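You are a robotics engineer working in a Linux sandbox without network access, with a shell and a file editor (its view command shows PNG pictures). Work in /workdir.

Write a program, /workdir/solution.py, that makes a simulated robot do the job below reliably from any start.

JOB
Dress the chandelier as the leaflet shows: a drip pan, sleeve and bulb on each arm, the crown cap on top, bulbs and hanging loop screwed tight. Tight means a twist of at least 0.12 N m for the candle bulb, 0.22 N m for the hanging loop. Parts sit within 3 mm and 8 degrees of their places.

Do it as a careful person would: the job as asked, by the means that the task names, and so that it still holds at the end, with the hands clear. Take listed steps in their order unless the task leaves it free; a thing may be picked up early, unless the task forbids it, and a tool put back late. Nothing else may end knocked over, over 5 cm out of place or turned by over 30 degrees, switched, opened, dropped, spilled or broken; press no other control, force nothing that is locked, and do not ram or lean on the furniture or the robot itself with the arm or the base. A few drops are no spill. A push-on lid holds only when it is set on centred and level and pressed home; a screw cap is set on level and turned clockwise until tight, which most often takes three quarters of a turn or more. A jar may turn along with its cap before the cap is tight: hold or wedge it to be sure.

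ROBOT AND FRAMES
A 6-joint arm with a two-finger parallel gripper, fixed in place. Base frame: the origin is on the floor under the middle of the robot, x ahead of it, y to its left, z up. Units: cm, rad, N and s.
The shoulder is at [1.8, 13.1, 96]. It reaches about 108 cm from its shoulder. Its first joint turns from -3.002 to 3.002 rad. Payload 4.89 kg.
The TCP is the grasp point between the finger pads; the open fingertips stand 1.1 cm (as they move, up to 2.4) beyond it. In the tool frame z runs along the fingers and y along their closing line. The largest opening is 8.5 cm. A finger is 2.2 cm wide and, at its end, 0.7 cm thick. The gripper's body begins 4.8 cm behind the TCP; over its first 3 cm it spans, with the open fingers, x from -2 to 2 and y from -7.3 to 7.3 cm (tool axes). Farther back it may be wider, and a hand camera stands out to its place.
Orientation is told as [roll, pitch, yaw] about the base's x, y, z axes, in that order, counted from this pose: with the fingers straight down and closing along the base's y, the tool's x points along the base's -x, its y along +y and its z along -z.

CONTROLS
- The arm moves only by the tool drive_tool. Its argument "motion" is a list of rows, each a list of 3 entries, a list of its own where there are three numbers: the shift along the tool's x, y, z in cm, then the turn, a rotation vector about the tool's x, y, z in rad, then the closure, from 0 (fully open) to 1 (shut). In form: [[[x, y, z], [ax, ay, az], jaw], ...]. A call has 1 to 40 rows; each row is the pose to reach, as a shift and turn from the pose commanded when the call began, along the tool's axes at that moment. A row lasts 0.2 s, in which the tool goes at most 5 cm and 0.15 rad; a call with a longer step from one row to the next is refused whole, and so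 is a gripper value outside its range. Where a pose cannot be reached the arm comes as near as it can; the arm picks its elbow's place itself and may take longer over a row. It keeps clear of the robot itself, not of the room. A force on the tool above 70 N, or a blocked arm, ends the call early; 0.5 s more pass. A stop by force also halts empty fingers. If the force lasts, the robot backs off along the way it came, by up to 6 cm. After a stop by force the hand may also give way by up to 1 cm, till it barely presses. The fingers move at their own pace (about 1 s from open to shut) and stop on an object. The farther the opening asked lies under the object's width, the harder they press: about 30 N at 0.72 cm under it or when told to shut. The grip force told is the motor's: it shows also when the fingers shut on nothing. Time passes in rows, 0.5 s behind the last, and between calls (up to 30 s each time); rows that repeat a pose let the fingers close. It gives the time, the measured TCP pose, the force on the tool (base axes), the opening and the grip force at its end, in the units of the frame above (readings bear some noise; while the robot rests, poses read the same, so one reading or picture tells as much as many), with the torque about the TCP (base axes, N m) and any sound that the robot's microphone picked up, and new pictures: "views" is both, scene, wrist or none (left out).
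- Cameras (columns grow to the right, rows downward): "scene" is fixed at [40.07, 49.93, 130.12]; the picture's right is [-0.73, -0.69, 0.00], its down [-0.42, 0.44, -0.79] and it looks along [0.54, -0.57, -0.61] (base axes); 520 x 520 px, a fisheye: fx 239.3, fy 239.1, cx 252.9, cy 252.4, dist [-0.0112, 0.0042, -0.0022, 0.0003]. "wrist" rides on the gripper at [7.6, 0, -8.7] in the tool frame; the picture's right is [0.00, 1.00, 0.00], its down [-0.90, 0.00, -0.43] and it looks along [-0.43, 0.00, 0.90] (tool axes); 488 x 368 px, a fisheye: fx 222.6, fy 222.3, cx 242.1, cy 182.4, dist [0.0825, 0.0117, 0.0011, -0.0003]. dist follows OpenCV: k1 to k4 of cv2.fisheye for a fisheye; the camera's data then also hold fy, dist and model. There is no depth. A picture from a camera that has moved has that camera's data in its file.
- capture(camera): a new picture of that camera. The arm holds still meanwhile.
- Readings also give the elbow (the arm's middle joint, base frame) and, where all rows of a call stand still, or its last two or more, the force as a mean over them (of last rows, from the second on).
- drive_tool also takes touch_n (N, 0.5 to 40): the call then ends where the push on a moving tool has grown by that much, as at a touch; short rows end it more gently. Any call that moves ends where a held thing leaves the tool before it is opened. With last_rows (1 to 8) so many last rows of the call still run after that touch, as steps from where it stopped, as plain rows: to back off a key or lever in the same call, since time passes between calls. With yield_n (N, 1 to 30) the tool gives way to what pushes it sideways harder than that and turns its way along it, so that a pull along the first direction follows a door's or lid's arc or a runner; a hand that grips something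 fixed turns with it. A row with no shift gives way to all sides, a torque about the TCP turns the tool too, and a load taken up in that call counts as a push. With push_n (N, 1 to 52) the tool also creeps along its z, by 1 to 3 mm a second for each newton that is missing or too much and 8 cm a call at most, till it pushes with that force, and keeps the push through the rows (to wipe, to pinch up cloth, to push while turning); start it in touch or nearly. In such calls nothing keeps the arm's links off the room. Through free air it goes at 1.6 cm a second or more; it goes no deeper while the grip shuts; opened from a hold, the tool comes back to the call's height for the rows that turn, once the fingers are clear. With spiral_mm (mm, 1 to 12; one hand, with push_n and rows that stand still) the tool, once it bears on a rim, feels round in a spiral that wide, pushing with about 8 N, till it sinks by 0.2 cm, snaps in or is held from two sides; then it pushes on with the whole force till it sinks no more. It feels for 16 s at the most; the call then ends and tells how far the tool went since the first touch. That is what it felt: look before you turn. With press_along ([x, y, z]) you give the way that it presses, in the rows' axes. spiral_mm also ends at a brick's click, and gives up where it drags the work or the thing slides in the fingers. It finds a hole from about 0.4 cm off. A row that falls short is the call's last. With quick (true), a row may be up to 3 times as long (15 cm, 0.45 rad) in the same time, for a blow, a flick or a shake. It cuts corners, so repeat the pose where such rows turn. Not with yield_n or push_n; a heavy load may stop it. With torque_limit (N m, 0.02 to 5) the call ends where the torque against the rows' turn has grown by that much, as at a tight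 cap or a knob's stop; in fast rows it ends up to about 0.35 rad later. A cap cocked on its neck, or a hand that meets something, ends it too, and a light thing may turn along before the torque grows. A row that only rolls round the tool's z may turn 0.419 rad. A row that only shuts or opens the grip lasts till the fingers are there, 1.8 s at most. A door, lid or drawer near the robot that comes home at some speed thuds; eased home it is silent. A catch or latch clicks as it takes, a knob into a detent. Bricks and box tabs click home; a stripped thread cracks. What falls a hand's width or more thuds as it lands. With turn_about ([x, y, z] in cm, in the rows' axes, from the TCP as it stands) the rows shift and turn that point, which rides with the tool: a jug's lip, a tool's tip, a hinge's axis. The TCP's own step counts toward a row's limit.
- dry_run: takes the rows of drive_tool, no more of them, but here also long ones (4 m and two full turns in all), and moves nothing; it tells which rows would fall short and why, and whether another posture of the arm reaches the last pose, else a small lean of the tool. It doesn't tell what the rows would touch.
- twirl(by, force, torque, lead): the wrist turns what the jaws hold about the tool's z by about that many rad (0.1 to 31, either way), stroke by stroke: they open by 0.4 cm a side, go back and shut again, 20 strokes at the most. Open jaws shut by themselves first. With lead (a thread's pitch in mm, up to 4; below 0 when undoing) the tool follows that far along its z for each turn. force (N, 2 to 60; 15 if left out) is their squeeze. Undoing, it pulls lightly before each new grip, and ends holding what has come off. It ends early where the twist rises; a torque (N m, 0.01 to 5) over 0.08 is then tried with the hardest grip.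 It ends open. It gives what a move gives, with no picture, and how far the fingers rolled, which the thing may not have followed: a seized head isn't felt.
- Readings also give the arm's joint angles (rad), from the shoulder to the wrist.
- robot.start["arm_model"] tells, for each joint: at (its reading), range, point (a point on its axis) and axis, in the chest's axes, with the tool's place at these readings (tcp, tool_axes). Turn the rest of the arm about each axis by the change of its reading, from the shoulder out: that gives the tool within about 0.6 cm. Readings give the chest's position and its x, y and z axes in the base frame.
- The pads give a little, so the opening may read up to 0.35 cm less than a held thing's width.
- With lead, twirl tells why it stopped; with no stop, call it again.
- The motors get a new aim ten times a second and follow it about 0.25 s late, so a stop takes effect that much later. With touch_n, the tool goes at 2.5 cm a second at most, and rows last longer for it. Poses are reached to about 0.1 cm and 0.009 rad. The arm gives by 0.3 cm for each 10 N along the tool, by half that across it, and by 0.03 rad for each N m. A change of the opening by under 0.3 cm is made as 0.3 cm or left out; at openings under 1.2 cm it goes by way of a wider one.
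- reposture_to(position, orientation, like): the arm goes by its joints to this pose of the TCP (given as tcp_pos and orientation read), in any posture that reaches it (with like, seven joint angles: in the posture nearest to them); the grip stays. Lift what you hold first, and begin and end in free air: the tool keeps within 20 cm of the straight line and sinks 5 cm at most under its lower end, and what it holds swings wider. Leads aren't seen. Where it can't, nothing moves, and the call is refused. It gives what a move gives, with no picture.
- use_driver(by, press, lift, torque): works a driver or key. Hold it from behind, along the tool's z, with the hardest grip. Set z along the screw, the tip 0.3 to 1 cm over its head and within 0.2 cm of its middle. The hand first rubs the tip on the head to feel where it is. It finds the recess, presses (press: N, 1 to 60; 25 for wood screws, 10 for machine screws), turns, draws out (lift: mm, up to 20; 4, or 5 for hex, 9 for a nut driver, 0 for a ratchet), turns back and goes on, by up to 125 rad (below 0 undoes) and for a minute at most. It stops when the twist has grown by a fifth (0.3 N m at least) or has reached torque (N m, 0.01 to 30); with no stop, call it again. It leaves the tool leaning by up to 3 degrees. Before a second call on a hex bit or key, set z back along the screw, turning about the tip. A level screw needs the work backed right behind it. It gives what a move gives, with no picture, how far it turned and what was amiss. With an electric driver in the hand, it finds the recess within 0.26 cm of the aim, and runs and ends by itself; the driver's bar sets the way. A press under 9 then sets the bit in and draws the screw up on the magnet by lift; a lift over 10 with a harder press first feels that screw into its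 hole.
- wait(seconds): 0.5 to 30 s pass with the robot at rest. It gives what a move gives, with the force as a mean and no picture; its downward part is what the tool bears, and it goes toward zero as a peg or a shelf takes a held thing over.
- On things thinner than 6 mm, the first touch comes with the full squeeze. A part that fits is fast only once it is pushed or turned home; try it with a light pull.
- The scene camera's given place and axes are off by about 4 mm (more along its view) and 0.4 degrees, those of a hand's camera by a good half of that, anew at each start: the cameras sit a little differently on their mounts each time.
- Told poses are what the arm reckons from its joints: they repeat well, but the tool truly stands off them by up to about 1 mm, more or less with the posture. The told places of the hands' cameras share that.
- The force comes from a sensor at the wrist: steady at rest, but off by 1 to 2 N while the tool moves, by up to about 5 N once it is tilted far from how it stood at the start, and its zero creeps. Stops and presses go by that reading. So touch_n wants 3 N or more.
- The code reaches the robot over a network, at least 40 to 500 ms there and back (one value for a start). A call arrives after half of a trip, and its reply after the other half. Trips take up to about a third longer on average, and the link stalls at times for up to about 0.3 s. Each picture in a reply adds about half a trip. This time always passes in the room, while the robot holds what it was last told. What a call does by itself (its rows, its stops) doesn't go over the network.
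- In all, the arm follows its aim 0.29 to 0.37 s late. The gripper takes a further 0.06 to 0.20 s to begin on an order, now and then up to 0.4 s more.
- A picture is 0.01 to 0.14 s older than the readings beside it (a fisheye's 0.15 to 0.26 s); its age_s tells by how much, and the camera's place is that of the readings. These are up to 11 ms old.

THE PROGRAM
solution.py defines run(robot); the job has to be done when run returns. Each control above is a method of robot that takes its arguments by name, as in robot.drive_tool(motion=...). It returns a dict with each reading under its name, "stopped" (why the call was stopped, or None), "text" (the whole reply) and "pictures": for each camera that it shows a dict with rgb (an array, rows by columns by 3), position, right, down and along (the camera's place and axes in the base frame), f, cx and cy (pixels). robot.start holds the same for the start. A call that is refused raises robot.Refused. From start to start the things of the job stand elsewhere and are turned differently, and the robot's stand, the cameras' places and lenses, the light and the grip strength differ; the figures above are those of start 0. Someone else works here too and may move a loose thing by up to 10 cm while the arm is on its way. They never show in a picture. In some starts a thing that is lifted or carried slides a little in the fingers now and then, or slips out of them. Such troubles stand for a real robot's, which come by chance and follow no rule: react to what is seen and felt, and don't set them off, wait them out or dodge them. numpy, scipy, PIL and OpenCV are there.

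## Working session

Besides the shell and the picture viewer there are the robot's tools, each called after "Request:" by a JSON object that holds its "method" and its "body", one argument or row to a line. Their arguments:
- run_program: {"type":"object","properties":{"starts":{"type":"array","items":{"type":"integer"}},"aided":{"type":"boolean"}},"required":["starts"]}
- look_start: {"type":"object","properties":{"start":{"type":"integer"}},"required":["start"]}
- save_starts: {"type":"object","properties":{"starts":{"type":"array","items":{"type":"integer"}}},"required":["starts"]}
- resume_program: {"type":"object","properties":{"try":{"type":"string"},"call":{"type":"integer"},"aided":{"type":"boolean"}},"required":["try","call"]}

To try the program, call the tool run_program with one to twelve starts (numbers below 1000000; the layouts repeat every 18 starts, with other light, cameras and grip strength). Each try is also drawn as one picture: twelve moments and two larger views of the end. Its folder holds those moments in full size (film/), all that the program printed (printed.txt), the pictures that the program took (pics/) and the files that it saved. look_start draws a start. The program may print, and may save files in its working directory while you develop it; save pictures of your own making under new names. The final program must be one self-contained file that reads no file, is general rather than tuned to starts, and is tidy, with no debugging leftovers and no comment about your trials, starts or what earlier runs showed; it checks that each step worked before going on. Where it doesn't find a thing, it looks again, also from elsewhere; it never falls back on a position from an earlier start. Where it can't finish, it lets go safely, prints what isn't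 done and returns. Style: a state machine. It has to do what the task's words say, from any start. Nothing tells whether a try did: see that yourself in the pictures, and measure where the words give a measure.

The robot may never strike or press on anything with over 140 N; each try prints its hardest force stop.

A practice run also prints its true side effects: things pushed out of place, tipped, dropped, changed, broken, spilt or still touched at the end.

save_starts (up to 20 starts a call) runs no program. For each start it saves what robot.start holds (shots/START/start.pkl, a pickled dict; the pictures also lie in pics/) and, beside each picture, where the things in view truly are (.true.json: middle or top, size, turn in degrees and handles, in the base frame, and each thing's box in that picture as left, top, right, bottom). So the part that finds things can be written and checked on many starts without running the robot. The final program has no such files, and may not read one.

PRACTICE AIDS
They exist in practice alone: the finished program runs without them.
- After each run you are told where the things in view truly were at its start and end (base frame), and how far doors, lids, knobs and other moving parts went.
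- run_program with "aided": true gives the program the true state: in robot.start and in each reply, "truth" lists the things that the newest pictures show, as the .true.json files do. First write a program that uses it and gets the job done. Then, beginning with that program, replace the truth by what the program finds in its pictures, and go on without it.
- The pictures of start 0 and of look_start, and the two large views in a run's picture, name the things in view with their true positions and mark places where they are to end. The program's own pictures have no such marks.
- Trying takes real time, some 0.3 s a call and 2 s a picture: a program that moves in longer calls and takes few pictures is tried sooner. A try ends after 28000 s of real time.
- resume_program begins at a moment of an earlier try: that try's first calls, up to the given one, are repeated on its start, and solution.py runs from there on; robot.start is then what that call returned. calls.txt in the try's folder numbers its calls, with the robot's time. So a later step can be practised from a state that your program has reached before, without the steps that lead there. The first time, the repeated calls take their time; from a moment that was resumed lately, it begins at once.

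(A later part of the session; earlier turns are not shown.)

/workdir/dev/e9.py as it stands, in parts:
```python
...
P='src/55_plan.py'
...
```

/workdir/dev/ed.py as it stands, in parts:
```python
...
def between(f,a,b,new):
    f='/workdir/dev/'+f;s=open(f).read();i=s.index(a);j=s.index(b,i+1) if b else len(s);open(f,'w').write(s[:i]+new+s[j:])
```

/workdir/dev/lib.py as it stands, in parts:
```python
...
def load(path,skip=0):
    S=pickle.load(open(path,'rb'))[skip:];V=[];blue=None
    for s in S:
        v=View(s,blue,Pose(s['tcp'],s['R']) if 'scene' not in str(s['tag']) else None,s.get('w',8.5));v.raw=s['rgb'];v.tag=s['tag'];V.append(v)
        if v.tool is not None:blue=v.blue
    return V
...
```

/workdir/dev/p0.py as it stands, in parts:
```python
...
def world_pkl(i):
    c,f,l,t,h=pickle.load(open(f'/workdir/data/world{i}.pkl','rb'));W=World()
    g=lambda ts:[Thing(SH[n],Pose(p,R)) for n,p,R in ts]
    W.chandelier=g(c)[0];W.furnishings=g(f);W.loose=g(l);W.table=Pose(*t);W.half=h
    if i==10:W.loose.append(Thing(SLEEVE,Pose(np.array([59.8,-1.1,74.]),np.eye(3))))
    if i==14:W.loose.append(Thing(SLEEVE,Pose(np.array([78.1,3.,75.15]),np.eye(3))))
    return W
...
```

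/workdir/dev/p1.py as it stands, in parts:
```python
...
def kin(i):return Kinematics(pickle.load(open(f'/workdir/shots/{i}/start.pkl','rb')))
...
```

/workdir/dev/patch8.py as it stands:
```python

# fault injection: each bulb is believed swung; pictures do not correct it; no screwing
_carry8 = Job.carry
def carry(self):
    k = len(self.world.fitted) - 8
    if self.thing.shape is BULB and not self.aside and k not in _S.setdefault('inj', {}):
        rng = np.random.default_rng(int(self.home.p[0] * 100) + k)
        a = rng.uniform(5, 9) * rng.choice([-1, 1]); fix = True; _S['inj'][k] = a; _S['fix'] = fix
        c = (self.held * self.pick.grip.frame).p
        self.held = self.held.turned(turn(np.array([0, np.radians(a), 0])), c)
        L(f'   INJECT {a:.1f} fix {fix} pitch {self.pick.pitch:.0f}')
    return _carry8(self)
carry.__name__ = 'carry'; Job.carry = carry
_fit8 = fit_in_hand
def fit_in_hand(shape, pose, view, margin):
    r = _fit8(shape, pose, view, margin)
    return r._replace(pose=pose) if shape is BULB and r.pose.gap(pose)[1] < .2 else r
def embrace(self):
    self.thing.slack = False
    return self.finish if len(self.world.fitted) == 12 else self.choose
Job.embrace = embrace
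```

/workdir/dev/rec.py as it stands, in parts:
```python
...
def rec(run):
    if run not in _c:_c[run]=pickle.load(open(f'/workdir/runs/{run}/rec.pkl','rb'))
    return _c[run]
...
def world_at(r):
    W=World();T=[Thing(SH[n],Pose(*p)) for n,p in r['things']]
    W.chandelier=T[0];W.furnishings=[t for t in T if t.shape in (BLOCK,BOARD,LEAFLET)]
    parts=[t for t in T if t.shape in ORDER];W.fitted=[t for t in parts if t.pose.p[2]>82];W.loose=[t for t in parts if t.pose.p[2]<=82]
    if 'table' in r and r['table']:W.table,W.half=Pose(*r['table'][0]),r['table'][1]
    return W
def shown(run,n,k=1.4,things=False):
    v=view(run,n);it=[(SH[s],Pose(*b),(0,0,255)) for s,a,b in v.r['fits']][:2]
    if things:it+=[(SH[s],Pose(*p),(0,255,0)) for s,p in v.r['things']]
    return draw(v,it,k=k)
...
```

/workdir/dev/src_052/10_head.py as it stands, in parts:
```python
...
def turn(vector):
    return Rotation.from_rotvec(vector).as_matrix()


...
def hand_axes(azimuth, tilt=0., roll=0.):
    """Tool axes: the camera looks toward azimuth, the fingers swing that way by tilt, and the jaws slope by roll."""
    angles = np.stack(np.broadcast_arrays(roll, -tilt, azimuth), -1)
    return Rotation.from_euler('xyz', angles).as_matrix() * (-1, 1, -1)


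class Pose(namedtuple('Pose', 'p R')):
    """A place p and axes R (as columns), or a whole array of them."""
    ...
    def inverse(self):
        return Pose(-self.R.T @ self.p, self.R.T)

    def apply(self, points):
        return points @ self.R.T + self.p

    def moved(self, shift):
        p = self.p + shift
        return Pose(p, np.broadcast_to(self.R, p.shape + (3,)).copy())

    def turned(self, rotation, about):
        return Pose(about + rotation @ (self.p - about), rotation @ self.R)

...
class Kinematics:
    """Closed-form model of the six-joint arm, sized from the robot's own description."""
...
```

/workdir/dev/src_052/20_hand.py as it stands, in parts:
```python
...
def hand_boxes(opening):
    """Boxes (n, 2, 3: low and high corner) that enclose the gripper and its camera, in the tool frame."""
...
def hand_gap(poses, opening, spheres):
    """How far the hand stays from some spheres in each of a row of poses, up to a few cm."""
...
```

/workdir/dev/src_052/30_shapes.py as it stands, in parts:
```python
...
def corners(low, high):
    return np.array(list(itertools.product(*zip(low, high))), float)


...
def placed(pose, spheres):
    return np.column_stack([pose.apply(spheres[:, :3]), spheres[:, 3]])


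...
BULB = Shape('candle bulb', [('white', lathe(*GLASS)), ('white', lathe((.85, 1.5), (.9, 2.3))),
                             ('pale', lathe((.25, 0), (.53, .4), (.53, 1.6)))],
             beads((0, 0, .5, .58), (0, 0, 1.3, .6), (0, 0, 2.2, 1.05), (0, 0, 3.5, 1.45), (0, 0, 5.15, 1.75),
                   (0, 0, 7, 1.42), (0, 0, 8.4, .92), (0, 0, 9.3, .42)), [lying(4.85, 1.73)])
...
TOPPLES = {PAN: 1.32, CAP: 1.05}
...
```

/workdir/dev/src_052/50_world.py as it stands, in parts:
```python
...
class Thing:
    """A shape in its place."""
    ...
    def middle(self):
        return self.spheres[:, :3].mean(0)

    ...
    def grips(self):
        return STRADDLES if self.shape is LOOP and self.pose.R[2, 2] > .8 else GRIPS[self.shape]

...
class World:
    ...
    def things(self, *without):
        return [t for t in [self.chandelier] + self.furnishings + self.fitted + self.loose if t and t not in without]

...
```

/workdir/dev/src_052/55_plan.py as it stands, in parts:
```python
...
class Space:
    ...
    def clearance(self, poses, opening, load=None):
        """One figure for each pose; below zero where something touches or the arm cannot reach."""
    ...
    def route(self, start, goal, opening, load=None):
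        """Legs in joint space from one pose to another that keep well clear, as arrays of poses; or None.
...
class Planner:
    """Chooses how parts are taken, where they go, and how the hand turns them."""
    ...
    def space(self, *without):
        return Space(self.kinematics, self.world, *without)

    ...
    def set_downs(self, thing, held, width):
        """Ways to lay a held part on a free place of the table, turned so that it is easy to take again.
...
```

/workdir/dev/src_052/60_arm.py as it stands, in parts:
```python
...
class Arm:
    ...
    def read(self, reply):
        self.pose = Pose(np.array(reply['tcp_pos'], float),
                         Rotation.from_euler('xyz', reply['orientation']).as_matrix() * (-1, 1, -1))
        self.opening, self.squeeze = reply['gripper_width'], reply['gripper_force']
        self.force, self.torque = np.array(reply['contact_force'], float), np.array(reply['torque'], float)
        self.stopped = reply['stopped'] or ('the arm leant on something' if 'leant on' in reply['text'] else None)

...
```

View /workdir/runs/053_start15/film.png

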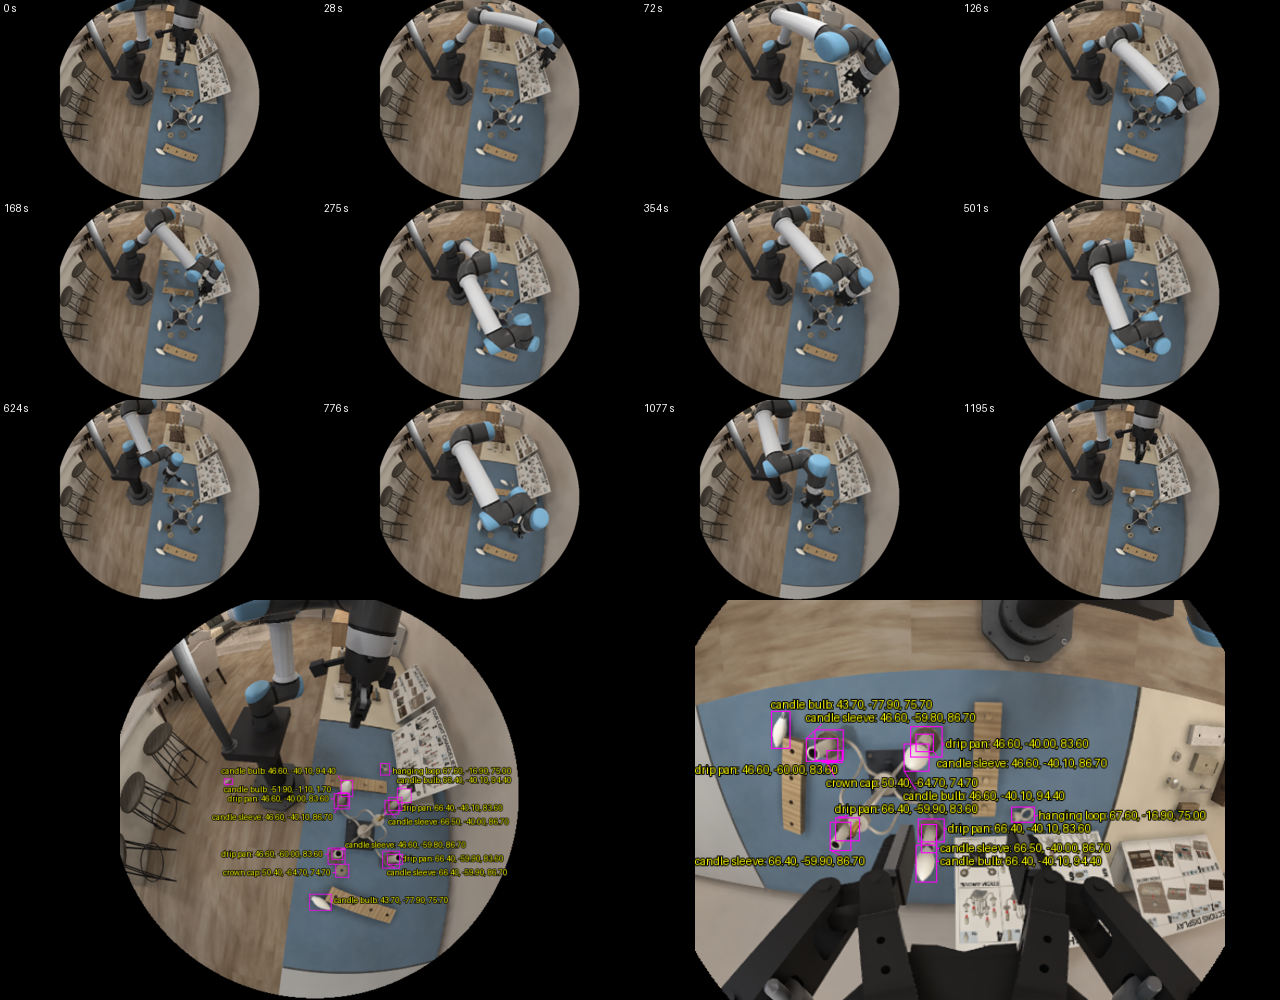

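Request:
{"method": "run_program", "body": {
  "starts": [165]
}}

```text
start 165: the program ran to its end; ended at 2436 s after 712 calls; force stops 0; side effects: none; picture: runs/054_start165/film.png
truly, at the start (base frame, cm): drip pan middle [71.4, 65.3, 74.8], turned 129.0 degrees; candle sleeve middle [57.0, 38.5, 75.1], turned 131.0 degrees; drip pan middle [82.0, 53.6, 74.8], turned -129.0 degrees; candle sleeve middle [51.7, 42.0, 77.5], turned 160.0 degrees; drip pan middle [61.0, 58.5, 74.8], turned -149.0 degrees; candle sleeve middle [55.0, 68.0, 77.5], turned 79.0 degrees; drip pan middle [60.9, -16.8, 74.8], turned 18.0 degrees; candle sleeve middle [81.6, 43.5, 78.7], turned 172.0 degrees; crown cap middle [68.8, 16.2, 74.7], turned -115.0 degrees; candle bulb middle [80.2, 23.0, 75.7], turned -53.0 degrees; candle bulb middle [89.4, 21.2, 75.7], turned -177.0 degrees; candle bulb middle [60.9, -6.0, 75.7], turned 50.0 degrees; candle bulb middle [55.3, 10.1, 75.7], turned -26.0 degrees; hanging loop middle [90.7, 6.1, 75.0], turned 157.0 degrees; bulb block middle [69.0, 1.5, 75.3], turned -90.0 degrees
truly, at the end (base frame, cm): drip pan middle [81.4, 15.1, 83.6], turned -29.0 degrees; candle sleeve middle [61.6, 15.2, 86.7], turned -83.0 degrees; drip pan middle [61.6, 34.9, 83.6], turned -126.0 degrees; candle sleeve middle [61.5, 34.9, 86.7], turned -34.0 degrees; drip pan middle [61.6, 15.1, 83.6], turned -152.0 degrees; candle sleeve middle [81.4, 34.9, 86.7], turned -81.0 degrees; drip pan middle [81.4, 35.0, 83.6], turned 12.0 degrees; candle sleeve middle [81.4, 15.1, 86.7], turned -18.0 degrees; crown cap middle [71.5, 24.9, 98.0], turned 55.0 degrees; candle bulb middle [61.6, 34.9, 93.7], turned 110.0 degrees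; candle bulb middle [61.6, 15.1, 93.7], turned 138.0 degrees; candle bulb middle [81.4, 15.1, 93.7], turned -63.0 degrees; candle bulb middle [81.4, 34.9, 93.7], turned 64.0 degrees; hanging loop middle [71.5, 25.0, 101.7], turned 102.0 degrees; bulb block middle [69.0, 1.5, 75.3], turned -90.0 degrees
grip: the candle bulb is no longer where it was
```

```bash
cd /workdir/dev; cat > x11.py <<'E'
from rec import *
run='053_start15';R=rec(run)
K=Kinematics(pickle.load(open('../shots/15/start.pkl','rb')))
r=R[71];W=world_at(r);print(r['state'],r['call'])
for t in W.loose:print(t.shape.name,t.middle.round(1))
thing=min((t for t in W.loose if t.shape is BULB),key=lambda t:np.linalg.norm(t.middle-(41,-57.6,75.7)))
held=Pose(*r['held']);P=Planner(K,W);tool=Pose(*r['tool'])
t0=time.time();ends=P.set_downs(thing,held,3.45);print(len(ends),time.time()-t0)
tl=thing.pose*held.inverse();print('tool',tl.p,tl.R, 'lowest',thing.lowest)
sp=P.space(thing);load=placed(held,BULB.spheres)
print('start',sp.clearance(tool,3.45,load))
for e in ends[:12]:print(round(e.cost,1),e.spot.round(0),sp.clearance(e.look,3.45,load),bool(sp.route(tool,e.look,3.45,load)))
body=tl.apply(np.vstack([corners(*b) for b in hand_boxes(5.05)]));print(body[:,2].min(), body[np.vstack([corners(*b) for b in hand_boxes(5.05)])[:,2]<-3,2].min())
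E
python3 x11.py
```

```text
align 337
candle bulb [ 41.1 -57.6  75.7]
hanging loop [ 67.5 -16.7  74.9]
candle bulb [ 43.6 -77.8  75.7]
crown cap [ 50.3 -64.6  74.6]
0 0.2534191608428955
tool [ 40.939 -59.499  76.877] [[-0.235  0.97   0.054]
 [ 0.436  0.056  0.898]
 [ 0.869  0.235 -0.436]] lowest 73.98062635606577
start 2.0
74.02556789388893 74.02556789388893
```

```bash
cd /workdir/dev; cp -r src src_053; cat > /tmp/e.py <<'E'
from ed import *
between('src/55_plan.py','        A part that lay upside down is stood','        spots = table.apply(','''        A part that lay upside down is stood on edge, so far over that it falls the right way up. Any other goes down
        as it lay, or tilted as far as it takes to keep the hand's body off the table."""
        space, table, grip, found = self.space(thing), self.world.table, thing.grips[0], []
        tool, swings = thing.pose * held.inverse(), np.radians(sorted(range(-90, 91), key=abs))
        tilted = hand_axes(0, swings) if thing.upturned else tool.R @ turn(np.outer(swings, (0, 1, 0)))
        hand, load = np.vstack([corners(*box) for box in hand_boxes(width + 1.6)]), placed(held, thing.shape.spheres)
        lowest = (tilted[:, 2] @ load[:, :3].T - load[:, 3]).min(1)
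        spare = tilted[:, 2] @ hand.T - lowest[:, None] - 1.1 * (hand[:, 2] < -3)
        enough = ((tilted @ held.R)[:, 2, 2] > math.cos(TOPPLES[thing.shape]) if thing.upturned
                  else spare[:, hand[:, 2] < -3].min(1) > 0)
        if not enough.any():
            return []
        part = Thing(thing.shape, Pose(tool.p, tilted[enough.argmax()]) * held)
        foot = np.append(part.middle[:2], part.lowest + min(spare[enough.argmax()].min(), 0))
''')
E
PYTHONPATH=. python3 /tmp/e.py; sed -n '/def set_downs/,/return sorted/p' src/55_plan.py; python3 x11.py
cat > x12.py <<'E'
from rec import *
run='053_start5';R=rec(run)
K=Kinematics(pickle.load(open('../shots/5/start.pkl','rb')))
r=R[16];W=world_at(r);print(r['state'],r['call'],r['tool'][1])
for p in ([57.29,3.13,82.55],[57.1,3.03,80.8],[56.9,2.94,79.04],[56.31,2.99,77.96]):
    P=Pose(np.array([p]),r['tool'][1][None])
    print(p,sorted((round(float(hand_gap(P,2.4,t.spheres)[0]),2),t.shape.name,t.pose.p.round(1).tolist()) for t in W.things())[:3])
for t in r['truth']:print(t['name'],t['centre'])
print(W.chandelier.pose)
cv2.imwrite('/tmp/a.png',shown(run,17,2.2,True))
E
python3 x12.py; grep -n "pick aside" ../runs/053_start5/log.txt | head -4;  n=$(grep -n "pick aside" ../runs/053_start5/log.txt | sed -n 2p | cut -d: -f1); sed -n "$n,$((n+40))p" ../runs/053_start5/log.txt | cut -c1-200
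```

```text
    def set_downs(self, thing, held, width):
        """Ways to lay a held part on a free place of the table, turned so that it is easy to take again.

        A part that lay upside down is stood on edge, so far over that it falls the right way up. Any other goes down
        as it lay, or tilted as far as it takes to keep the hand's body off the table."""
        space, table, grip, found = self.space(thing), self.world.table, thing.grips[0], []
        tool, swings = thing.pose * held.inverse(), np.radians(sorted(range(-90, 91), key=abs))
        tilted = hand_axes(0, swings) if thing.upturned else tool.R @ turn(np.outer(swings, (0, 1, 0)))
        hand, load = np.vstack([corners(*box) for box in hand_boxes(width + 1.6)]), placed(held, thing.shape.spheres)
        lowest = (tilted[:, 2] @ load[:, :3].T - load[:, 3]).min(1)
        spare = tilted[:, 2] @ hand.T - lowest[:, None] - 1.1 * (hand[:, 2] < -3)
        enough = ((tilted @ held.R)[:, 2, 2] > math.cos(TOPPLES[thing.shape]) if thing.upturned
                  else spare[:, hand[:, 2] < -3].min(1) > 0)
        if not enough.any():
            return []
        part = Thing(thing.shape, Pose(tool.p, tilted[enough.argmax()]) * held)
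        foot = np.append(part.middle[:2], part.lowest + min(spare[enough.argmax()].min(), 0))
        spots = table.apply(np.array(list(itertools.product(range(-48, 49, 3), range(-24, 25, 3), [0.]))))
        room = cKDTree(space.spheres[:, :2]).query(spots[:, :2])[0]
        reach, inside, carried = (np.linalg.norm((spots - point)[:, :2], axis=1)
                                  for point in (self.kinematics.origin, self.world.chandelier.pose.p, thing.middle))
        bad = (np.maximum(12 - room, 0) / 2 + np.maximum(abs(reach - 64) - 10, 0) / 8 + np.maximum(24 - inside, 0) / 3
               + carried / 100)
        pitch = math.radians(grip.best if part.pose.R[2, 2] > .7 else max(grip.best, 45))
        for count, i in enumerate(np.argsort(bad)[:48]):
            if count >= 12 and any(delivery.cost < bad[i] + 1 for delivery in found):
                break
            laid = part.pose.moved(spots[i] - foot)
            parts = Pose.stack([laid.turned(turn(UP * yaw), spots[i]) for yaw in np.arange(18) * np.pi / 9])
            x, y, _ = ((.1 * heading(self.kinematics.outward(spots[i])) - UP) @ parts.R).T
            again = parts * Pose(grip.frame.p, hand_axes(np.arctan2(y, x), pitch)) * station(-1.4)
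            poses = parts * held.inverse()
            down, above, later = (self.strain(p, space.clearance(p.moved(UP * .3), width + 1.6))
                                  for p in (poses, poses.moved(6 * UP), again))
            cost = bad[i] + down + above + np.minimum(later, 5)
            found += [Delivery(cost[k], spots[i], *(poses.at(k).moved(UP * z) for z in (6, 1, 0)))
                      for k in np.flatnonzero(np.isfinite(cost))]
        return sorted(found, key=lambda delivery: delivery.cost)
align 337
candle bulb [ 41.1 -57.6  75.7]
hanging loop [ 67.5 -16.7  74.9]
candle bulb [ 43.6 -77.8  75.7]
crown cap [ 50.3 -64.6  74.6]
83 0.06454706192016602
tool [ 40.939 -59.499  76.877] [[-0.235  0.97   0.054]
 [ 0.436  0.056  0.898]
 [ 0.869  0.235 -0.436]] lowest 73.98062635606577
start 2.0
1.0 [59. -5. 74.] 2.0 True
1.0 [59. -5. 74.] 2.0 True
1.0 [59. -5. 74.] 2.0 True
1.0 [59. -2. 74.] 2.0 True
1.0 [59. -2. 74.] 2.0 True
1.0 [59. -2. 74.] 2.0 True
1.0 [59. -2. 74.] 2.0 True
1.2 [62. -2. 74.] 2.0 True
1.2 [62. -2. 74.] 2.0 True
1.2 [62. -2. 74.] 2.0 True
1.2 [62. -2. 74.] 2.0 True
1.3 [56. -8. 74.] 2.0 True
74.02556789388893 74.02556789388893
approach 38 [[-0.97  -0.174 -0.171]
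 [-0.171  0.985 -0.03 ]
 [ 0.174  0.    -0.985]]
[57.29, 3.13, 82.55] [(0.96, 'chandelier', [68.3, -2.4, 74.0]), (3.0, 'bulb block', [79.4, -17.4, 74.0]), (3.0, 'candle bulb', [56.3, 3.0, 75.7])]
[57.1, 3.03, 80.8] [(0.91, 'chandelier', [68.3, -2.4, 74.0]), (1.75, 'candle bulb', [56.3, 3.0, 75.7]), (3.0, 'bulb block', [79.4, -17.4, 74.0])]
[56.9, 2.94, 79.04] [(0.56, 'candle bulb', [56.3, 3.0, 75.7]), (0.9, 'chandelier', [68.3, -2.4, 74.0]), (3.0, 'bulb block', [79.4, -17.4, 74.0])]
[56.31, 2.99, 77.96] [(0.56, 'chandelier', [68.3, -2.4, 74.0]), (0.59, 'candle bulb', [56.3, 3.0, 75.7]), (2.07, 'candle sleeve', [63.7, 7.0, 74.0])]
drip pan [34.1, 14.7, 74.8]
candle sleeve [70.5, 14.4, 77.5]
drip pan [45.6, 28.1, 74.8]
candle sleeve [73.6, 6.8, 75.1]
drip pan [48.6, -3.0, 74.8]
candle sleeve [60.1, -12.6, 77.5]
drip pan [61.2, -21.4, 74.8]
candle sleeve [63.7, 6.9, 77.5]
crown cap [82.3, 5.0, 74.7]
candle bulb [77.3, -8.7, 75.7]
candle bulb [96.9, -24.3, 75.7]
candle bulb [95.0, -36.3, 75.7]
candle bulb [61.2, 3.7, 75.7]
hanging loop [81.5, -28.6, 75.0]
peg board [50.6, 11.7, 75.3]
bulb block [79.4, -17.5, 75.3]
Pose(p=array([68.288, -2.36 , 73.998]), R=array([[ 1.,  0.,  0.],
       [-0.,  1., -0.],
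       [-0.,  0.,  1.]]))
23:   pick aside=True cost 1.7 h 0.3 w 1.3 pitch 80 open 2.4 at [61.11  3.8  75.73]
56:   pick aside=True cost 2.5 h 0.9 w 4.7 pitch 40 open 6.5 at [82.24  5.05 74.62]
79:   pick aside=True cost 2.6 h 0.3 w 1.3 pitch 90 open 2.0 at [54.48  2.68 75.73]
106:   pick aside=False cost 0.6 h 1.3 w 5.55 pitch 0 open 7.3 at [45.58 28.16 74.96]
   pick aside=True cost 2.5 h 0.9 w 4.7 pitch 40 open 6.5 at [82.24  5.05 74.62]
   #71 n3 [ 53.28 -19.13 108.97] e [-0.03 -0.03 -0.03] [-3  4  5] F [ 2.1 -0.4 -0.9] T [0.08 0.32 0.01] w 6.53 0.1 
   #72 n39 [ 60.89  -4.61 105.76] e [ 0.04 -0.04  0.03] [-2  0 -6] F [ 1.3 -1.6 -2. ] T [ 0.15  0.3  -0.13] w 6.53 0.0 
   #73 n22 [ 63.94   5.62 104.21] e [ 0.08 -0.1  -0.01] [ 0  0 -1] F [ 0.7 -1.4 -2. ] T [ 0.05  0.23 -0.09] w 6.53 0.2 
   #74 n37 [83.85  7.53 82.23] e [ 0.09 -0.16  0.01] [ 0  0 -1] F [ 1.2 -2.5 -2.5] T [ 0.12  0.31 -0.18] w 6.53 0.0 
   near pic30 crown cap match 0.82 seen 1.00 at [82.24  5.   74.75] moved [-0.   -0.05  0.  ] [-0.  0.  0.] T[82.3, 5.0, 74.7] 45.0 0 d=[ 0.06 -0.   -0.05]
   #76 n18 touch_ [82.76  5.82 76.62] e [ 0.03 -0.04  0.04] [ 0  0 -1] F [ 1.2 -1.3 -1.8] T [ 0.06  0.27 -0.09] w 6.53 0.0 
== grip call 76 clock 266.2 crown cap fitted 0 
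   near pic31 crown cap match 0.53 seen 1.00 at [82.24  4.95 74.75] moved [ 0.   -0.05  0.  ] [-0.  0.  0.] T[82.3, 5.0, 74.7] 45.0 0 d=[ 0.06  0.05 -0.05]
   #78 n3 [82.77  5.84 76.52] e [ 0.04 -0.02 -0.06] [ 0  0 -1] F [ 1.2 -1.9 -2.1] T [ 0.08  0.28 -0.12] w 4.62 17.9 
   #79 n14 touch_ [82.74  5.87 82.65] e [ 0.01  0.01 -0.03] [ 1  1 -2] F [ 0.9 -2.2 -2.7] T [ 0.14  0.25 -0.15] w 4.62 17.5 
== carry call 79 clock 272.3 crown cap fitted 0 
   #80 n34 [ 62.71   4.42 114.63] e [-0.09  0.08 -0.02] [0 0 0] F [ 1.2 -1.9 -2.5] T [ 0.1   0.27 -0.16] w 4.62 18.6 
   #81 n39 [58.65 24.12 89.46] e [ 0.03  0.05 -0.03] [-4 -6 -3] F [ 0.9  0.2 -0.9] T [-0.02  0.14  0.03] w 4.62 17.8 
   #82 n37 [42.58 38.57 82.41] e [ 0.05  0.01 -0.1 ] [ 0 -2 -3] F [ 2.4  0.9 -1.4] T [-0.08  0.29  0.27] w 4.62 18.0 
== set_down call 82 clock 296.7 crown cap fitted 0 
   #83 n14 touch_ [42.61 38.61 77.38] e [ 0.08  0.05 -0.13] [ 0 -2 -3] F [ 2.1  0.5 -1.6] T [-0.03  0.25  0.25] w 4.62 17.4 
   #84 n14 touch_ [42.59 38.57 76.55] e [0.06 0.01 0.34] [ 0 -2 -3] F [1.9 0.8 0. ] T [-0.12  0.23  0.22] w 4.62 17.4 row 12: the force on the tool changed by as much a
   #85 n3 [42.6  38.57 76.55] e [0.07 0.01 0.01] [ 0 -2 -3] F [ 1.8  1.  -0.3] T [-0.16  0.2   0.22] w 6.29 0.1 
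   #86 n15 touch_ [42.96 36.54 82.2 ] e [ 0.08 -0.    0.02] [ 0 -2 -3] F [ 1.6  0.6 -1.5] T [0.   0.2  0.18] w 6.29 0.1 
   near pic32 crown cap match 0.80 seen 1.00 at [42.45 39.69 74.74] moved [0.04 0.1  0.  ] [0. 0. 0.] T[42.5, 39.5, 74.7] -95.0 0 d=[ 0.05 -0.19 -0.04]
== choose call 87 clock 308.8 crown cap fitted 0 
== approach call 87 clock 308.8 candle bulb fitted 0 
   pick aside=True cost 2.6 h 0.3 w 1.3 pitch 90 open 2.0 at [54.48  2.68 75.73]
   #88 n3 [42.95 36.54 82.19] e [ 0.07 -0.    0.01] [ 0 -2 -3] F [ 1.8  0.7 -1.3] T [-0.04  0.21  0.19] w 2.01 0.1 
   #89 n39 [50.58  5.67 88.88] e [0.05 0.06 0.08] [-2  0  3] F [ 1.4  0.5 -1. ] T [-0.06  0.21  0.02] w 2.01 0.1 
   #90 n5 [49.99  2.34 90.14] e [0.03 0.05 0.09] [-5  4  2] F [ 1.7  0.9 -0.7] T [-0.12  0.24  0.02] w 2.01 0.1 
   near pic33 candle bulb match 0.81 seen 0.97 at [54.54  2.75 75.73] moved [0.04 0.09 0.  ] [-0.  -0.  -0.3] T[54.5, 2.6, 75.7] 95.0 90 d=[-0.04 -0.15 -0.03]
   #92 n39 touch_ [50.06  2.42 85.35] e [ 0.06  0.03 -0.04] [ 4  0 -1] F [ 1.1 -0.1 -0.3] T [0.04 0.14 0.03] w 2.01 0.0 
   #93 n39 touch_ [50.05  2.43 80.59] e [ 0.08  0.04 -0.04] [ 3  1 -1] F [ 1.   0.  -0.8] T [0.03 0.15 0.01] w 2.01 0.1 
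   #94 n40 touch_ [50.1   2.43 76.98] e [ 0.1   0.04 -0.07] [ 1 -7  3] F [ 0.9  0.4 -1.7] T [-0.06  0.11  0.01] w 2.04 0.1 
   cpu 5
== grip call 94 clock 352.7 candle bulb fitted 0 
   near pic34 candle bulb match 0.48 seen 0.20 at [54.92  3.13 75.73] moved [ 0.45 -0.12  0.  ] [0.  0.  5.8] T[54.6, 2.6, 75.7] 96.0 90 d=[-0.32 -0.53 -0.03]
   #96 n3 touch_ [49.98  2.38 77.07] e [-0.02 -0.01  0.02] [ 4  4 -6] F [ 1.4  0.7 -1.1] T [-0.1   0.18  0.  ] w 2.04 0.0 
   #97 n3 [49.98  2.38 77.07] e [-0.02 -0.01  0.02] [ 4  4 -6] F [ 1.6  0.4 -0.8] T [-0.06  0.22  0.  ] w 1.12 15.5 
   #98 n27 touch_ [49.97  2.36 89.72] e [-0.03 -0.03  0.07] [ 4  4 -6] F [ 1.4  0.2 -1.9] T [-0.03  0.21  0.01] w 1.12 15.3 
== carry call 98 clock 362.9 candle bulb fitted 0 
   #99 n9 [50.    2.36 96.73] e [0.03 0.   0.01] [0 0 0] F [ 1.3  0.4 -2. ] T [-0.07  0.2   0.  ] w 1.12 15.7 
   #100 n39 [ 66.62  12.34 104.38] e [ 0.01  0.1  -0.05] [-3  5  6] F [ 1.5 -0.1 -1.2] T [0.01 0.21 0.  ] w 1.12 15.2 
   #101 n6 [ 68.37  14.2  105.04] e [ 0.02  0.09 -0.05] [ 2 -5  3] F [ 1.7  0.1 -1.9] T [-0.01  0.23  0.01] w 1.12 15.2 
```

```bash
cd /workdir/dev; cat > x13.py <<'E'
from p1 import *
ns=dict(globals());exec(open('src_053/55_plan.py').read(),ns);Old=ns['Planner']
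def test(i):
    W=world_pkl(i);K=kin(i);P,O=Planner(K,W),Old(K,W);rng=np.random.default_rng(i);n=[0,0,0];o='';same=[]
    for t in list(W.loose):
        if t.shape in TOPPLES and rng.random()<.4:t.pose=t.pose*t.shape.rests[1]
        picks=P.picks(t,t.grips,0)
        if not picks:continue
        for p in [picks[0]]+[picks[k] for k in rng.integers(len(picks),size=3)]:
            keep=t.pose;t.pose=p.part;held=p.pose.inverse()*p.part;c=(held*p.grip.frame).p
            a,b=P.set_downs(t,held,p.grip.width),O.set_downs(t,held,p.grip.width)
            if b and not a:o+=f' LOST {t.shape.name} up={t.upturned}'
            if a and b:
                pa,pb=a[0].release*held,b[0].release*held
                same.append((t.upturned,round(float(np.degrees(np.arccos(np.clip(pa.R[2,2],-1,1))-np.arccos(np.clip(pb.R[2,2],-1,1)))),1),round(float(Thing(t.shape,pa).lowest-Thing(t.shape,pb).lowest),2),t.shape.name[-4:]))
            if not t.upturned:
                for ang,slide in ((-.2,0),(.2,0),(0,.5)):
                    h=held.turned(turn(np.array([0,ang,0])),c);h=h.moved(h.R[:,2]*slide)
                    a,b=P.set_downs(t,h,p.grip.width),O.set_downs(t,h,p.grip.width);n[0]+=1;n[1]+=bool(b);n[2]+=bool(a)
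                    if not a:o+=f' NONE {t.shape.name} {ang} {slide} pitch {p.pitch}'
            t.pose=keep
    print(i,'cases/old/new',n,o,'changed',[s for s in same if abs(s[1])>.5 or abs(s[2])>.03],'of',len(same),flush=True)
for i in eval(sys.argv[1]):test(i)
E
time ./par.sh x13.py
```

```text
0 cases/old/new [156, 151, 156]  changed [] of 54
2 cases/old/new [144, 138, 144]  changed [] of 56
4 cases/old/new [168, 164, 168]  changed [(False, -3.0, 0.0, 'bulb')] of 56
6 cases/old/new [96, 95, 96]  changed [] of 41
8 cases/old/new [132, 132, 132]  changed [] of 52
10 cases/old/new [144, 143, 144]  changed [] of 53
12 cases/old/new [132, 129, 132]  changed [] of 47
14 cases/old/new [144, 139, 144]  changed [(False, -3.0, 0.0, 'bulb'), (False, 2.0, 0.0, 'eeve')] of 51
16 cases/old/new [144, 143, 144]  changed [] of 54
1 cases/old/new [132, 131, 132]  changed [] of 52
3 cases/old/new [144, 139, 144]  changed [(False, 2.0, 0.0, 'eeve')] of 50
5 cases/old/new [144, 135, 144]  changed [(False, 2.0, 0.0, 'eeve')] of 54
7 cases/old/new [132, 129, 132]  changed [(False, 2.0, 0.0, 'eeve')] of 48
9 cases/old/new [144, 139, 144]  changed [(False, 3.9, 0.0, 'bulb')] of 54
11 cases/old/new [120, 119, 120]  changed [(False, 2.0, 0.0, 'eeve')] of 49
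13 cases/old/new [144, 142, 144]  changed [] of 53
15 cases/old/new [168, 164, 168]  changed [(False, 2.0, 0.0, 'eeve')] of 56
17 cases/old/new [156, 155, 156]  changed [] of 54
real	4m5.128s
user	7m53.118s
sys	0m4.328s
```

```bash
cd /workdir/dev; cat > /tmp/e.py <<'E'
from ed import *
between('src/55_plan.py','    def set_downs(self','        spots = table.apply(','''    @staticmethod
    def laying(thing, held, width):
        """The part as it is to be let go on the table, and the point of it that meets the table; or None.

        A part that lay upside down is stood on edge, so far over that it falls the right way up. Any other goes down
        as it lay, or tilted as far as it takes to keep the hand's body off the table."""
        tool, swings = thing.pose * held.inverse(), np.radians(sorted(range(-90, 91), key=abs))
        tilted = hand_axes(0, swings) if thing.upturned else tool.R @ turn(np.outer(swings, (0, 1, 0)))
        hand, load = np.vstack([corners(*box) for box in hand_boxes(width + 1.6)]), placed(held, thing.shape.spheres)
        body, lowest = hand[:, 2] < -3, (tilted[:, 2] @ load[:, :3].T - load[:, 3]).min(1)
        spare = tilted[:, 2] @ hand.T - lowest[:, None] - 1.1 * body
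        if thing.upturned:
            enough = (tilted @ held.R)[:, 2, 2] > math.cos(TOPPLES[thing.shape])
        else:
            enough = spare[:, body].min(1) > 0
        if not enough.any():
            return None
        part = Thing(thing.shape, Pose(tool.p, tilted[enough.argmax()]) * held)
        return part, np.append(part.middle[:2], part.lowest + min(spare[enough.argmax()].min(), 0))

    def set_downs(self, thing, held, width):
        """Ways to lay a held part on a free place of the table, turned so that it is easy to take again."""
        space, table, grip, found = self.space(thing), self.world.table, thing.grips[0], []
        laying = self.laying(thing, held, width)
        if not laying:
            return []
        part, foot = laying
''')
E
PYTHONPATH=. python3 /tmp/e.py; python3 x11.py | sed -n 6,7p; python3 x13.py "[4]"; ./build.sh; python3 lint.py; cp ../solution.py solution_055.py; md5sum solution_055.py; ./build.sh 12; cat patch8.py >> ../solution.py; python3 -c "compile(open('../solution.py').read(),'s','exec')"
```

```text
83 0.06109786033630371
tool [ 40.939 -59.499  76.877] [[-0.235  0.97   0.054]
4 cases/old/new [168, 164, 168]  changed [(False, -3.0, 0.0, 'bulb')] of 56
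1882 lines
undefined set()
long []
6a1e9af4f387ab8e453b9d48b3246f37  solution_055.py
1953 lines
```

Request:
{"method": "run_program", "body": {
  "starts": [15,33,8,12,14,20],
  "aided": true
}}

```text
start 15: the program ran to its end; ended at 2317 s after 655 calls; force stops 0; side effects: none; picture: runs/055_start15/film.png
truly, at the start (base frame, cm): drip pan middle [39.2, 2.4, 74.8], turned -153.0 degrees; candle sleeve middle [42.1, -21.7, 77.5], turned -25.0 degrees; drip pan middle [52.1, -4.9, 74.8], turned -134.0 degrees; candle sleeve middle [60.6, -9.1, 77.5], turned 151.0 degrees; drip pan middle [40.3, -9.3, 74.8], turned 155.0 degrees; candle sleeve middle [49.9, -32.5, 77.5], turned -26.0 degrees; drip pan middle [59.6, -63.5, 74.8], turned 67.0 degrees; candle sleeve middle [61.0, -30.1, 78.7], turned 163.0 degrees; crown cap middle [50.4, -64.7, 74.7], turned 150.0 degrees; candle bulb middle [67.4, -50.4, 75.7], turned -132.0 degrees; candle bulb middle [74.0, -50.2, 75.7], turned 148.0 degrees; candle bulb middle [43.7, -77.9, 75.7], turned -29.0 degrees; candle bulb middle [41.0, -57.7, 75.7], turned -87.0 degrees; hanging loop middle [48.2, -56.4, 75.0], turned -111.0 degrees
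truly, at the end (base frame, cm): drip pan middle [46.6, -59.9, 83.6], turned 25.0 degrees; candle sleeve middle [46.6, -40.0, 86.7], turned 140.0 degrees; drip pan middle [46.6, -40.1, 83.6], turned -101.0 degrees; candle sleeve middle [66.3, -40.1, 86.7], turned -42.0 degrees; drip pan middle [66.4, -40.1, 83.6], turned 147.0 degrees; candle sleeve middle [46.6, -59.9, 86.7], turned 170.0 degrees; drip pan middle [66.4, -59.9, 83.6], turned -34.0 degrees; candle sleeve middle [66.4, -59.9, 86.7], turned 173.0 degrees; crown cap middle [50.2, -64.8, 74.7], turned 152.0 degrees; candle bulb middle [66.4, -40.1, 94.4], turned 74.0 degrees; candle bulb middle [46.6, -59.9, 94.4], turned 68.0 degrees; candle bulb middle [66.4, -59.9, 94.4], turned 4.0 degrees; candle bulb middle [46.6, -40.1, 94.4], turned 54.0 degrees; hanging loop middle [68.0, -14.0, 75.0], turned -151.0 degrees
grip: the fingers missed the hanging loop
recover: stopped in row 4: the held thing left the tool; the commanded pose is now the measured one
grip: the fingers missed the hanging loop
grip: the fingers missed the hanging loop
carry: stopped in row 20: the held thing left the tool; the commanded pose is now the measured one
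grip: the fingers missed the hanging loop
insert: the candle bulb does not go on from this grip
insert: the candle bulb does not go on from this grip
Not done: a crown cap is not on.
Not done: a hanging loop is not on.

start 33: the program ran to its end; ended at 1641 s after 474 calls; force stops 0; side effects: none; picture: runs/055_start33/film.png
truly, at the start (base frame, cm): drip pan middle [39.2, 2.4, 74.8], turned -153.0 degrees; candle sleeve middle [42.1, -21.7, 77.5], turned -25.0 degrees; drip pan middle [52.1, -4.9, 74.8], turned -134.0 degrees; candle sleeve middle [60.6, -9.1, 77.5], turned 151.0 degrees; drip pan middle [40.3, -9.3, 74.8], turned 155.0 degrees; candle sleeve middle [49.9, -32.5, 77.5], turned -26.0 degrees; drip pan middle [59.6, -63.5, 74.8], turned 67.0 degrees; candle sleeve middle [61.0, -30.1, 78.7], turned 163.0 degrees; crown cap middle [50.4, -64.7, 74.7], turned 150.0 degrees; candle bulb middle [67.4, -50.4, 75.7], turned -132.0 degrees; candle bulb middle [74.0, -50.2, 75.7], turned 148.0 degrees; candle bulb middle [43.7, -77.9, 75.7], turned -29.0 degrees; candle bulb middle [41.0, -57.7, 75.7], turned -87.0 degrees; hanging loop middle [48.2, -56.4, 75.0], turned -111.0 degrees
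truly, at the end (base frame, cm): drip pan middle [46.6, -59.8, 83.6], turned -102.0 degrees; candle sleeve middle [46.6, -40.0, 86.7], turned 143.0 degrees; drip pan middle [66.5, -40.1, 83.6], turned -137.0 degrees; candle sleeve middle [66.4, -40.0, 86.7], turned -33.0 degrees; drip pan middle [46.7, -40.1, 83.6], turned 149.0 degrees; candle sleeve middle [46.5, -59.8, 86.7], turned 171.0 degrees; drip pan middle [66.4, -59.9, 83.6], turned 110.0 degrees; candle sleeve middle [66.4, -59.8, 86.7], turned -167.0 degrees; crown cap middle [50.4, -64.7, 74.7], turned 150.0 degrees; candle bulb middle [66.4, -40.1, 94.4], turned 123.0 degrees; candle bulb middle [46.6, -40.1, 94.4], turned 89.0 degrees; candle bulb middle [66.4, -59.9, 94.4], turned 86.0 degrees; candle bulb middle [46.6, -59.9, 94.4], turned 83.0 degrees; hanging loop middle [67.7, -17.2, 75.0], turned -179.0 degrees
grip: stopped in row 10: the held thing left the tool; the commanded pose is now the measured one
carry: stopped in row 6: the held thing left the tool; the commanded pose is now the measured one
grip: the drip pan is no longer where it was
insert: the candle bulb does not go on from this grip
insert: the candle bulb does not go on from this grip
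Not done: a crown cap is not on.
Not done: a hanging loop is not on.

start 8: the program ran to its end; ended at 1129 s after 349 calls; force stops 0; side effects: none; picture: runs/055_start8/film.png
truly, at the start (base frame, cm): drip pan middle [90.7, 4.6, 74.8], turned -19.0 degrees; candle sleeve middle [84.8, -26.0, 77.5], turned -151.0 degrees; drip pan middle [72.5, -23.8, 74.8], turned -31.0 degrees; candle sleeve middle [55.9, -16.3, 77.5], turned 157.0 degrees; drip pan middle [77.0, -0.5, 74.8], turned 59.0 degrees; candle sleeve middle [56.1, -32.5, 77.5], turned 87.0 degrees; drip pan middle [41.5, -22.9, 74.8], turned 5.0 degrees; candle sleeve middle [62.7, 3.2, 77.5], turned -72.0 degrees; crown cap middle [28.9, -56.1, 74.7], turned 117.0 degrees; candle bulb middle [57.9, -38.0, 75.7], turned -18.0 degrees; candle bulb middle [47.8, -31.9, 75.7], turned 53.0 degrees; candle bulb middle [42.4, -54.2, 75.7], turned -113.0 degrees; candle bulb middle [21.6, -46.5, 75.7], turned -168.0 degrees; hanging loop middle [67.5, -31.9, 75.0], turned 153.0 degrees
truly, at the end (base frame, cm): drip pan middle [61.1, -39.8, 83.6], turned -16.0 degrees; candle sleeve middle [75.2, -25.8, 86.7], turned 32.0 degrees; drip pan middle [75.1, -25.8, 83.6], turned -174.0 degrees; candle sleeve middle [61.2, -11.7, 86.7], turned -42.0 degrees; drip pan middle [47.1, -25.8, 83.6], turned 59.0 degrees; candle sleeve middle [47.2, -25.8, 86.7], turned -73.0 degrees; drip pan middle [61.1, -11.8, 83.6], turned 9.0 degrees; candle sleeve middle [61.1, -39.8, 86.7], turned 93.0 degrees; crown cap middle [28.9, -56.1, 74.7], turned 117.0 degrees; candle bulb middle [47.2, -25.8, 94.4], turned -88.0 degrees; candle bulb middle [61.2, -11.8, 94.4], turned 107.0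 degrees; candle bulb middle [75.2, -25.8, 94.4], turned 90.0 degrees; candle bulb middle [61.2, -39.8, 94.4], turned 0.0 degrees; hanging loop middle [37.2, -70.4, 75.0], turned -175.0 degrees
insert: the candle bulb does not go on from this grip
Not done: a crown cap is not on.
Not done: a hanging loop is not on.

start 12: the program ran to its end; ended at 1394 s after 417 calls; force stops 0; side effects: none; picture: runs/055_start12/film.png
truly, at the start (base frame, cm): drip pan middle [65.7, -57.1, 74.8], turned -95.0 degrees; candle sleeve middle [81.8, -54.6, 78.7], turned -72.0 degrees; drip pan middle [92.8, -35.7, 74.8], turned 94.0 degrees; candle sleeve middle [81.3, -26.0, 77.5], turned 166.0 degrees; drip pan middle [92.7, -58.1, 74.8], turned 125.0 degrees; candle sleeve middle [96.6, -27.8, 77.5], turned -137.0 degrees; drip pan middle [47.2, -44.1, 74.8], turned 8.0 degrees; candle sleeve middle [74.4, -31.5, 77.5], turned -169.0 degrees; crown cap middle [56.5, -35.8, 74.7], turned -68.0 degrees; candle bulb middle [23.5, -50.4, 75.7], turned -88.0 degrees; candle bulb middle [70.3, -43.5, 75.7], turned 76.0 degrees; candle bulb middle [39.5, -33.6, 75.7], turned -7.0 degrees; candle bulb middle [49.5, -63.3, 75.7], turned 153.0 degrees; hanging loop middle [25.0, -40.5, 75.0], turned 20.0 degrees
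truly, at the end (base frame, cm): drip pan middle [50.1, -56.4, 83.6], turned -94.0 degrees; candle sleeve middle [69.8, -56.4, 86.7], turned 134.0 degrees; drip pan middle [69.9, -56.4, 83.6], turned 95.0 degrees; candle sleeve middle [50.1, -56.3, 86.7], turned 3.0 degrees; drip pan middle [50.1, -36.6, 83.6], turned 120.0 degrees; candle sleeve middle [69.9, -36.6, 86.7], turned 58.0 degrees; drip pan middle [69.9, -36.6, 83.6], turned 11.0 degrees; candle sleeve middle [50.1, -36.6, 86.7], turned 4.0 degrees; crown cap middle [56.5, -35.8, 74.7], turned -68.0 degrees; candle bulb middle [50.1, -36.6, 94.4], turned 98.0 degrees; candle bulb middle [69.9, -36.6, 94.4], turned -111.0 degrees; candle bulb middle [69.9, -56.4, 94.4], turned 58.0 degrees; candle bulb middle [50.1, -56.4, 94.4], turned 103.0 degrees; hanging loop middle [25.0, -40.5, 75.0], turned 20.0 degrees
insert: the candle bulb does not go on from this grip
insert: the candle bulb does not go on from this grip
Not done: a crown cap is not on.
Not done: a hanging loop is not on.

start 14: the program ran to its end; ended at 1529 s after 425 calls; force stops 0; side effects: none; picture: runs/055_start14/film.png
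truly, at the start (base frame, cm): drip pan middle [76.5, 14.6, 74.8], turned -111.0 degrees; candle sleeve middle [78.1, 3.0, 78.7], turned -136.0 degrees; drip pan middle [90.6, 20.7, 74.8], turned 123.0 degrees; candle sleeve middle [96.0, -6.0, 77.5], turned -53.0 degrees; drip pan middle [85.0, -5.9, 74.8], turned 176.0 degrees; candle sleeve middle [92.4, -19.0, 78.3], turned -27.0 degrees; drip pan middle [68.4, -57.4, 74.8], turned -167.0 degrees; candle sleeve middle [83.0, -12.1, 77.5], turned 7.0 degrees; crown cap middle [70.0, -31.1, 74.7], turned -44.0 degrees; candle bulb middle [84.2, -36.1, 75.7], turned 79.0 degrees; candle bulb middle [94.2, -34.5, 75.7], turned -43.0 degrees; candle bulb middle [76.5, -26.1, 75.7], turned 138.0 degrees; candle bulb middle [77.7, -15.6, 75.7], turned 130.0 degrees; hanging loop middle [85.9, -54.8, 75.0], turned 78.0 degrees
truly, at the end (base frame, cm): drip pan middle [76.6, -10.1, 83.6], turned -110.0 degrees; candle sleeve middle [96.4, -29.9, 86.7], turned 8.0 degrees; drip pan middle [76.7, -29.8, 83.6], turned 129.0 degrees; candle sleeve middle [76.6, -29.9, 86.7], turned 115.0 degrees; drip pan middle [96.4, -29.8, 83.6], turned -124.0 degrees; candle sleeve middle [96.4, -10.0, 86.7], turned 142.0 degrees; drip pan middle [96.4, -10.1, 83.6], turned -48.0 degrees; candle sleeve middle [76.5, -10.1, 86.7], turned 177.0 degrees; crown cap middle [70.0, -31.1, 74.7], turned -44.0 degrees; candle bulb middle [96.4, -29.9, 94.4], turned 113.0 degrees; candle bulb middle [96.4, -10.1, 94.4], turned 99.0 degrees; candle bulb middle [76.6, -10.1, 94.4], turned -90.0 degrees; candle bulb middle [76.6, -29.9, 94.4], turned 102.0 degrees
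approach: the drip pan is no longer where it was
carry: there is no way with the drip pan
insert: the candle bulb does not go on from this grip
insert: the candle bulb does not go on from this grip
Not done: a crown cap is not on.
Not done: a hanging loop is not on.

start 20: the program ran to its end; ended at 1349 s after 389 calls; force stops 0; side effects: none; picture: runs/055_start20/film.png
truly, at the start (base frame, cm): drip pan middle [79.5, 15.4, 74.8], turned -10.0 degrees; candle sleeve middle [69.4, -5.3, 77.5], turned -115.0 degrees; drip pan middle [71.9, -14.0, 74.8], turned -77.0 degrees; candle sleeve middle [85.1, -19.7, 77.5], turned 162.0 degrees; drip pan middle [95.8, 4.2, 74.8], turned -98.0 degrees; candle sleeve middle [93.3, 12.1, 77.5], turned 30.0 degrees; drip pan middle [23.0, -33.8, 74.8], turned 136.0 degrees; candle sleeve middle [58.3, -7.3, 77.5], turned -37.0 degrees; crown cap middle [36.0, -44.2, 74.7], turned 5.0 degrees; candle bulb middle [57.6, -32.0, 75.7], turned -32.0 degrees; candle bulb middle [75.0, -27.6, 75.7], turned 37.0 degrees; candle bulb middle [28.5, -40.1, 75.7], turned -86.0 degrees; candle bulb middle [66.7, -29.2, 75.7], turned 144.0 degrees; hanging loop middle [52.8, -57.5, 75.0], turned -22.0 degrees
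truly, at the end (base frame, cm): drip pan middle [47.1, -18.7, 83.6], turned -13.0 degrees; candle sleeve middle [47.2, -18.7, 86.7], turned 65.0 degrees; drip pan middle [75.2, -18.8, 83.6], turned -37.0 degrees; candle sleeve middle [61.2, -4.7, 86.7], turned -30.0 degrees; drip pan middle [61.2, -32.7, 83.6], turned -95.0 degrees; candle sleeve middle [75.1, -18.8, 86.7], turned -172.0 degrees; drip pan middle [61.1, -4.8, 83.6], turned 147.0 degrees; candle sleeve middle [61.1, -32.7, 86.7], turned 130.0 degrees; crown cap middle [36.0, -44.2, 74.7], turned 5.0 degrees; candle bulb middle [75.2, -18.7, 94.4], turned -59.0 degrees; candle bulb middle [61.2, -32.7, 94.4], turned -12.0 degrees; candle bulb middle [47.2, -18.7, 94.4], turned 27.0 degrees; candle bulb middle [61.2, -4.7, 94.4], turned 100.0 degrees; hanging loop middle [52.8, -57.5, 75.0], turned -22.0 degrees
insert: the candle bulb does not go on from this grip
insert: the candle bulb does not go on from this grip
Not done: a crown cap is not on.
Not done: a hanging loop is not on.
```

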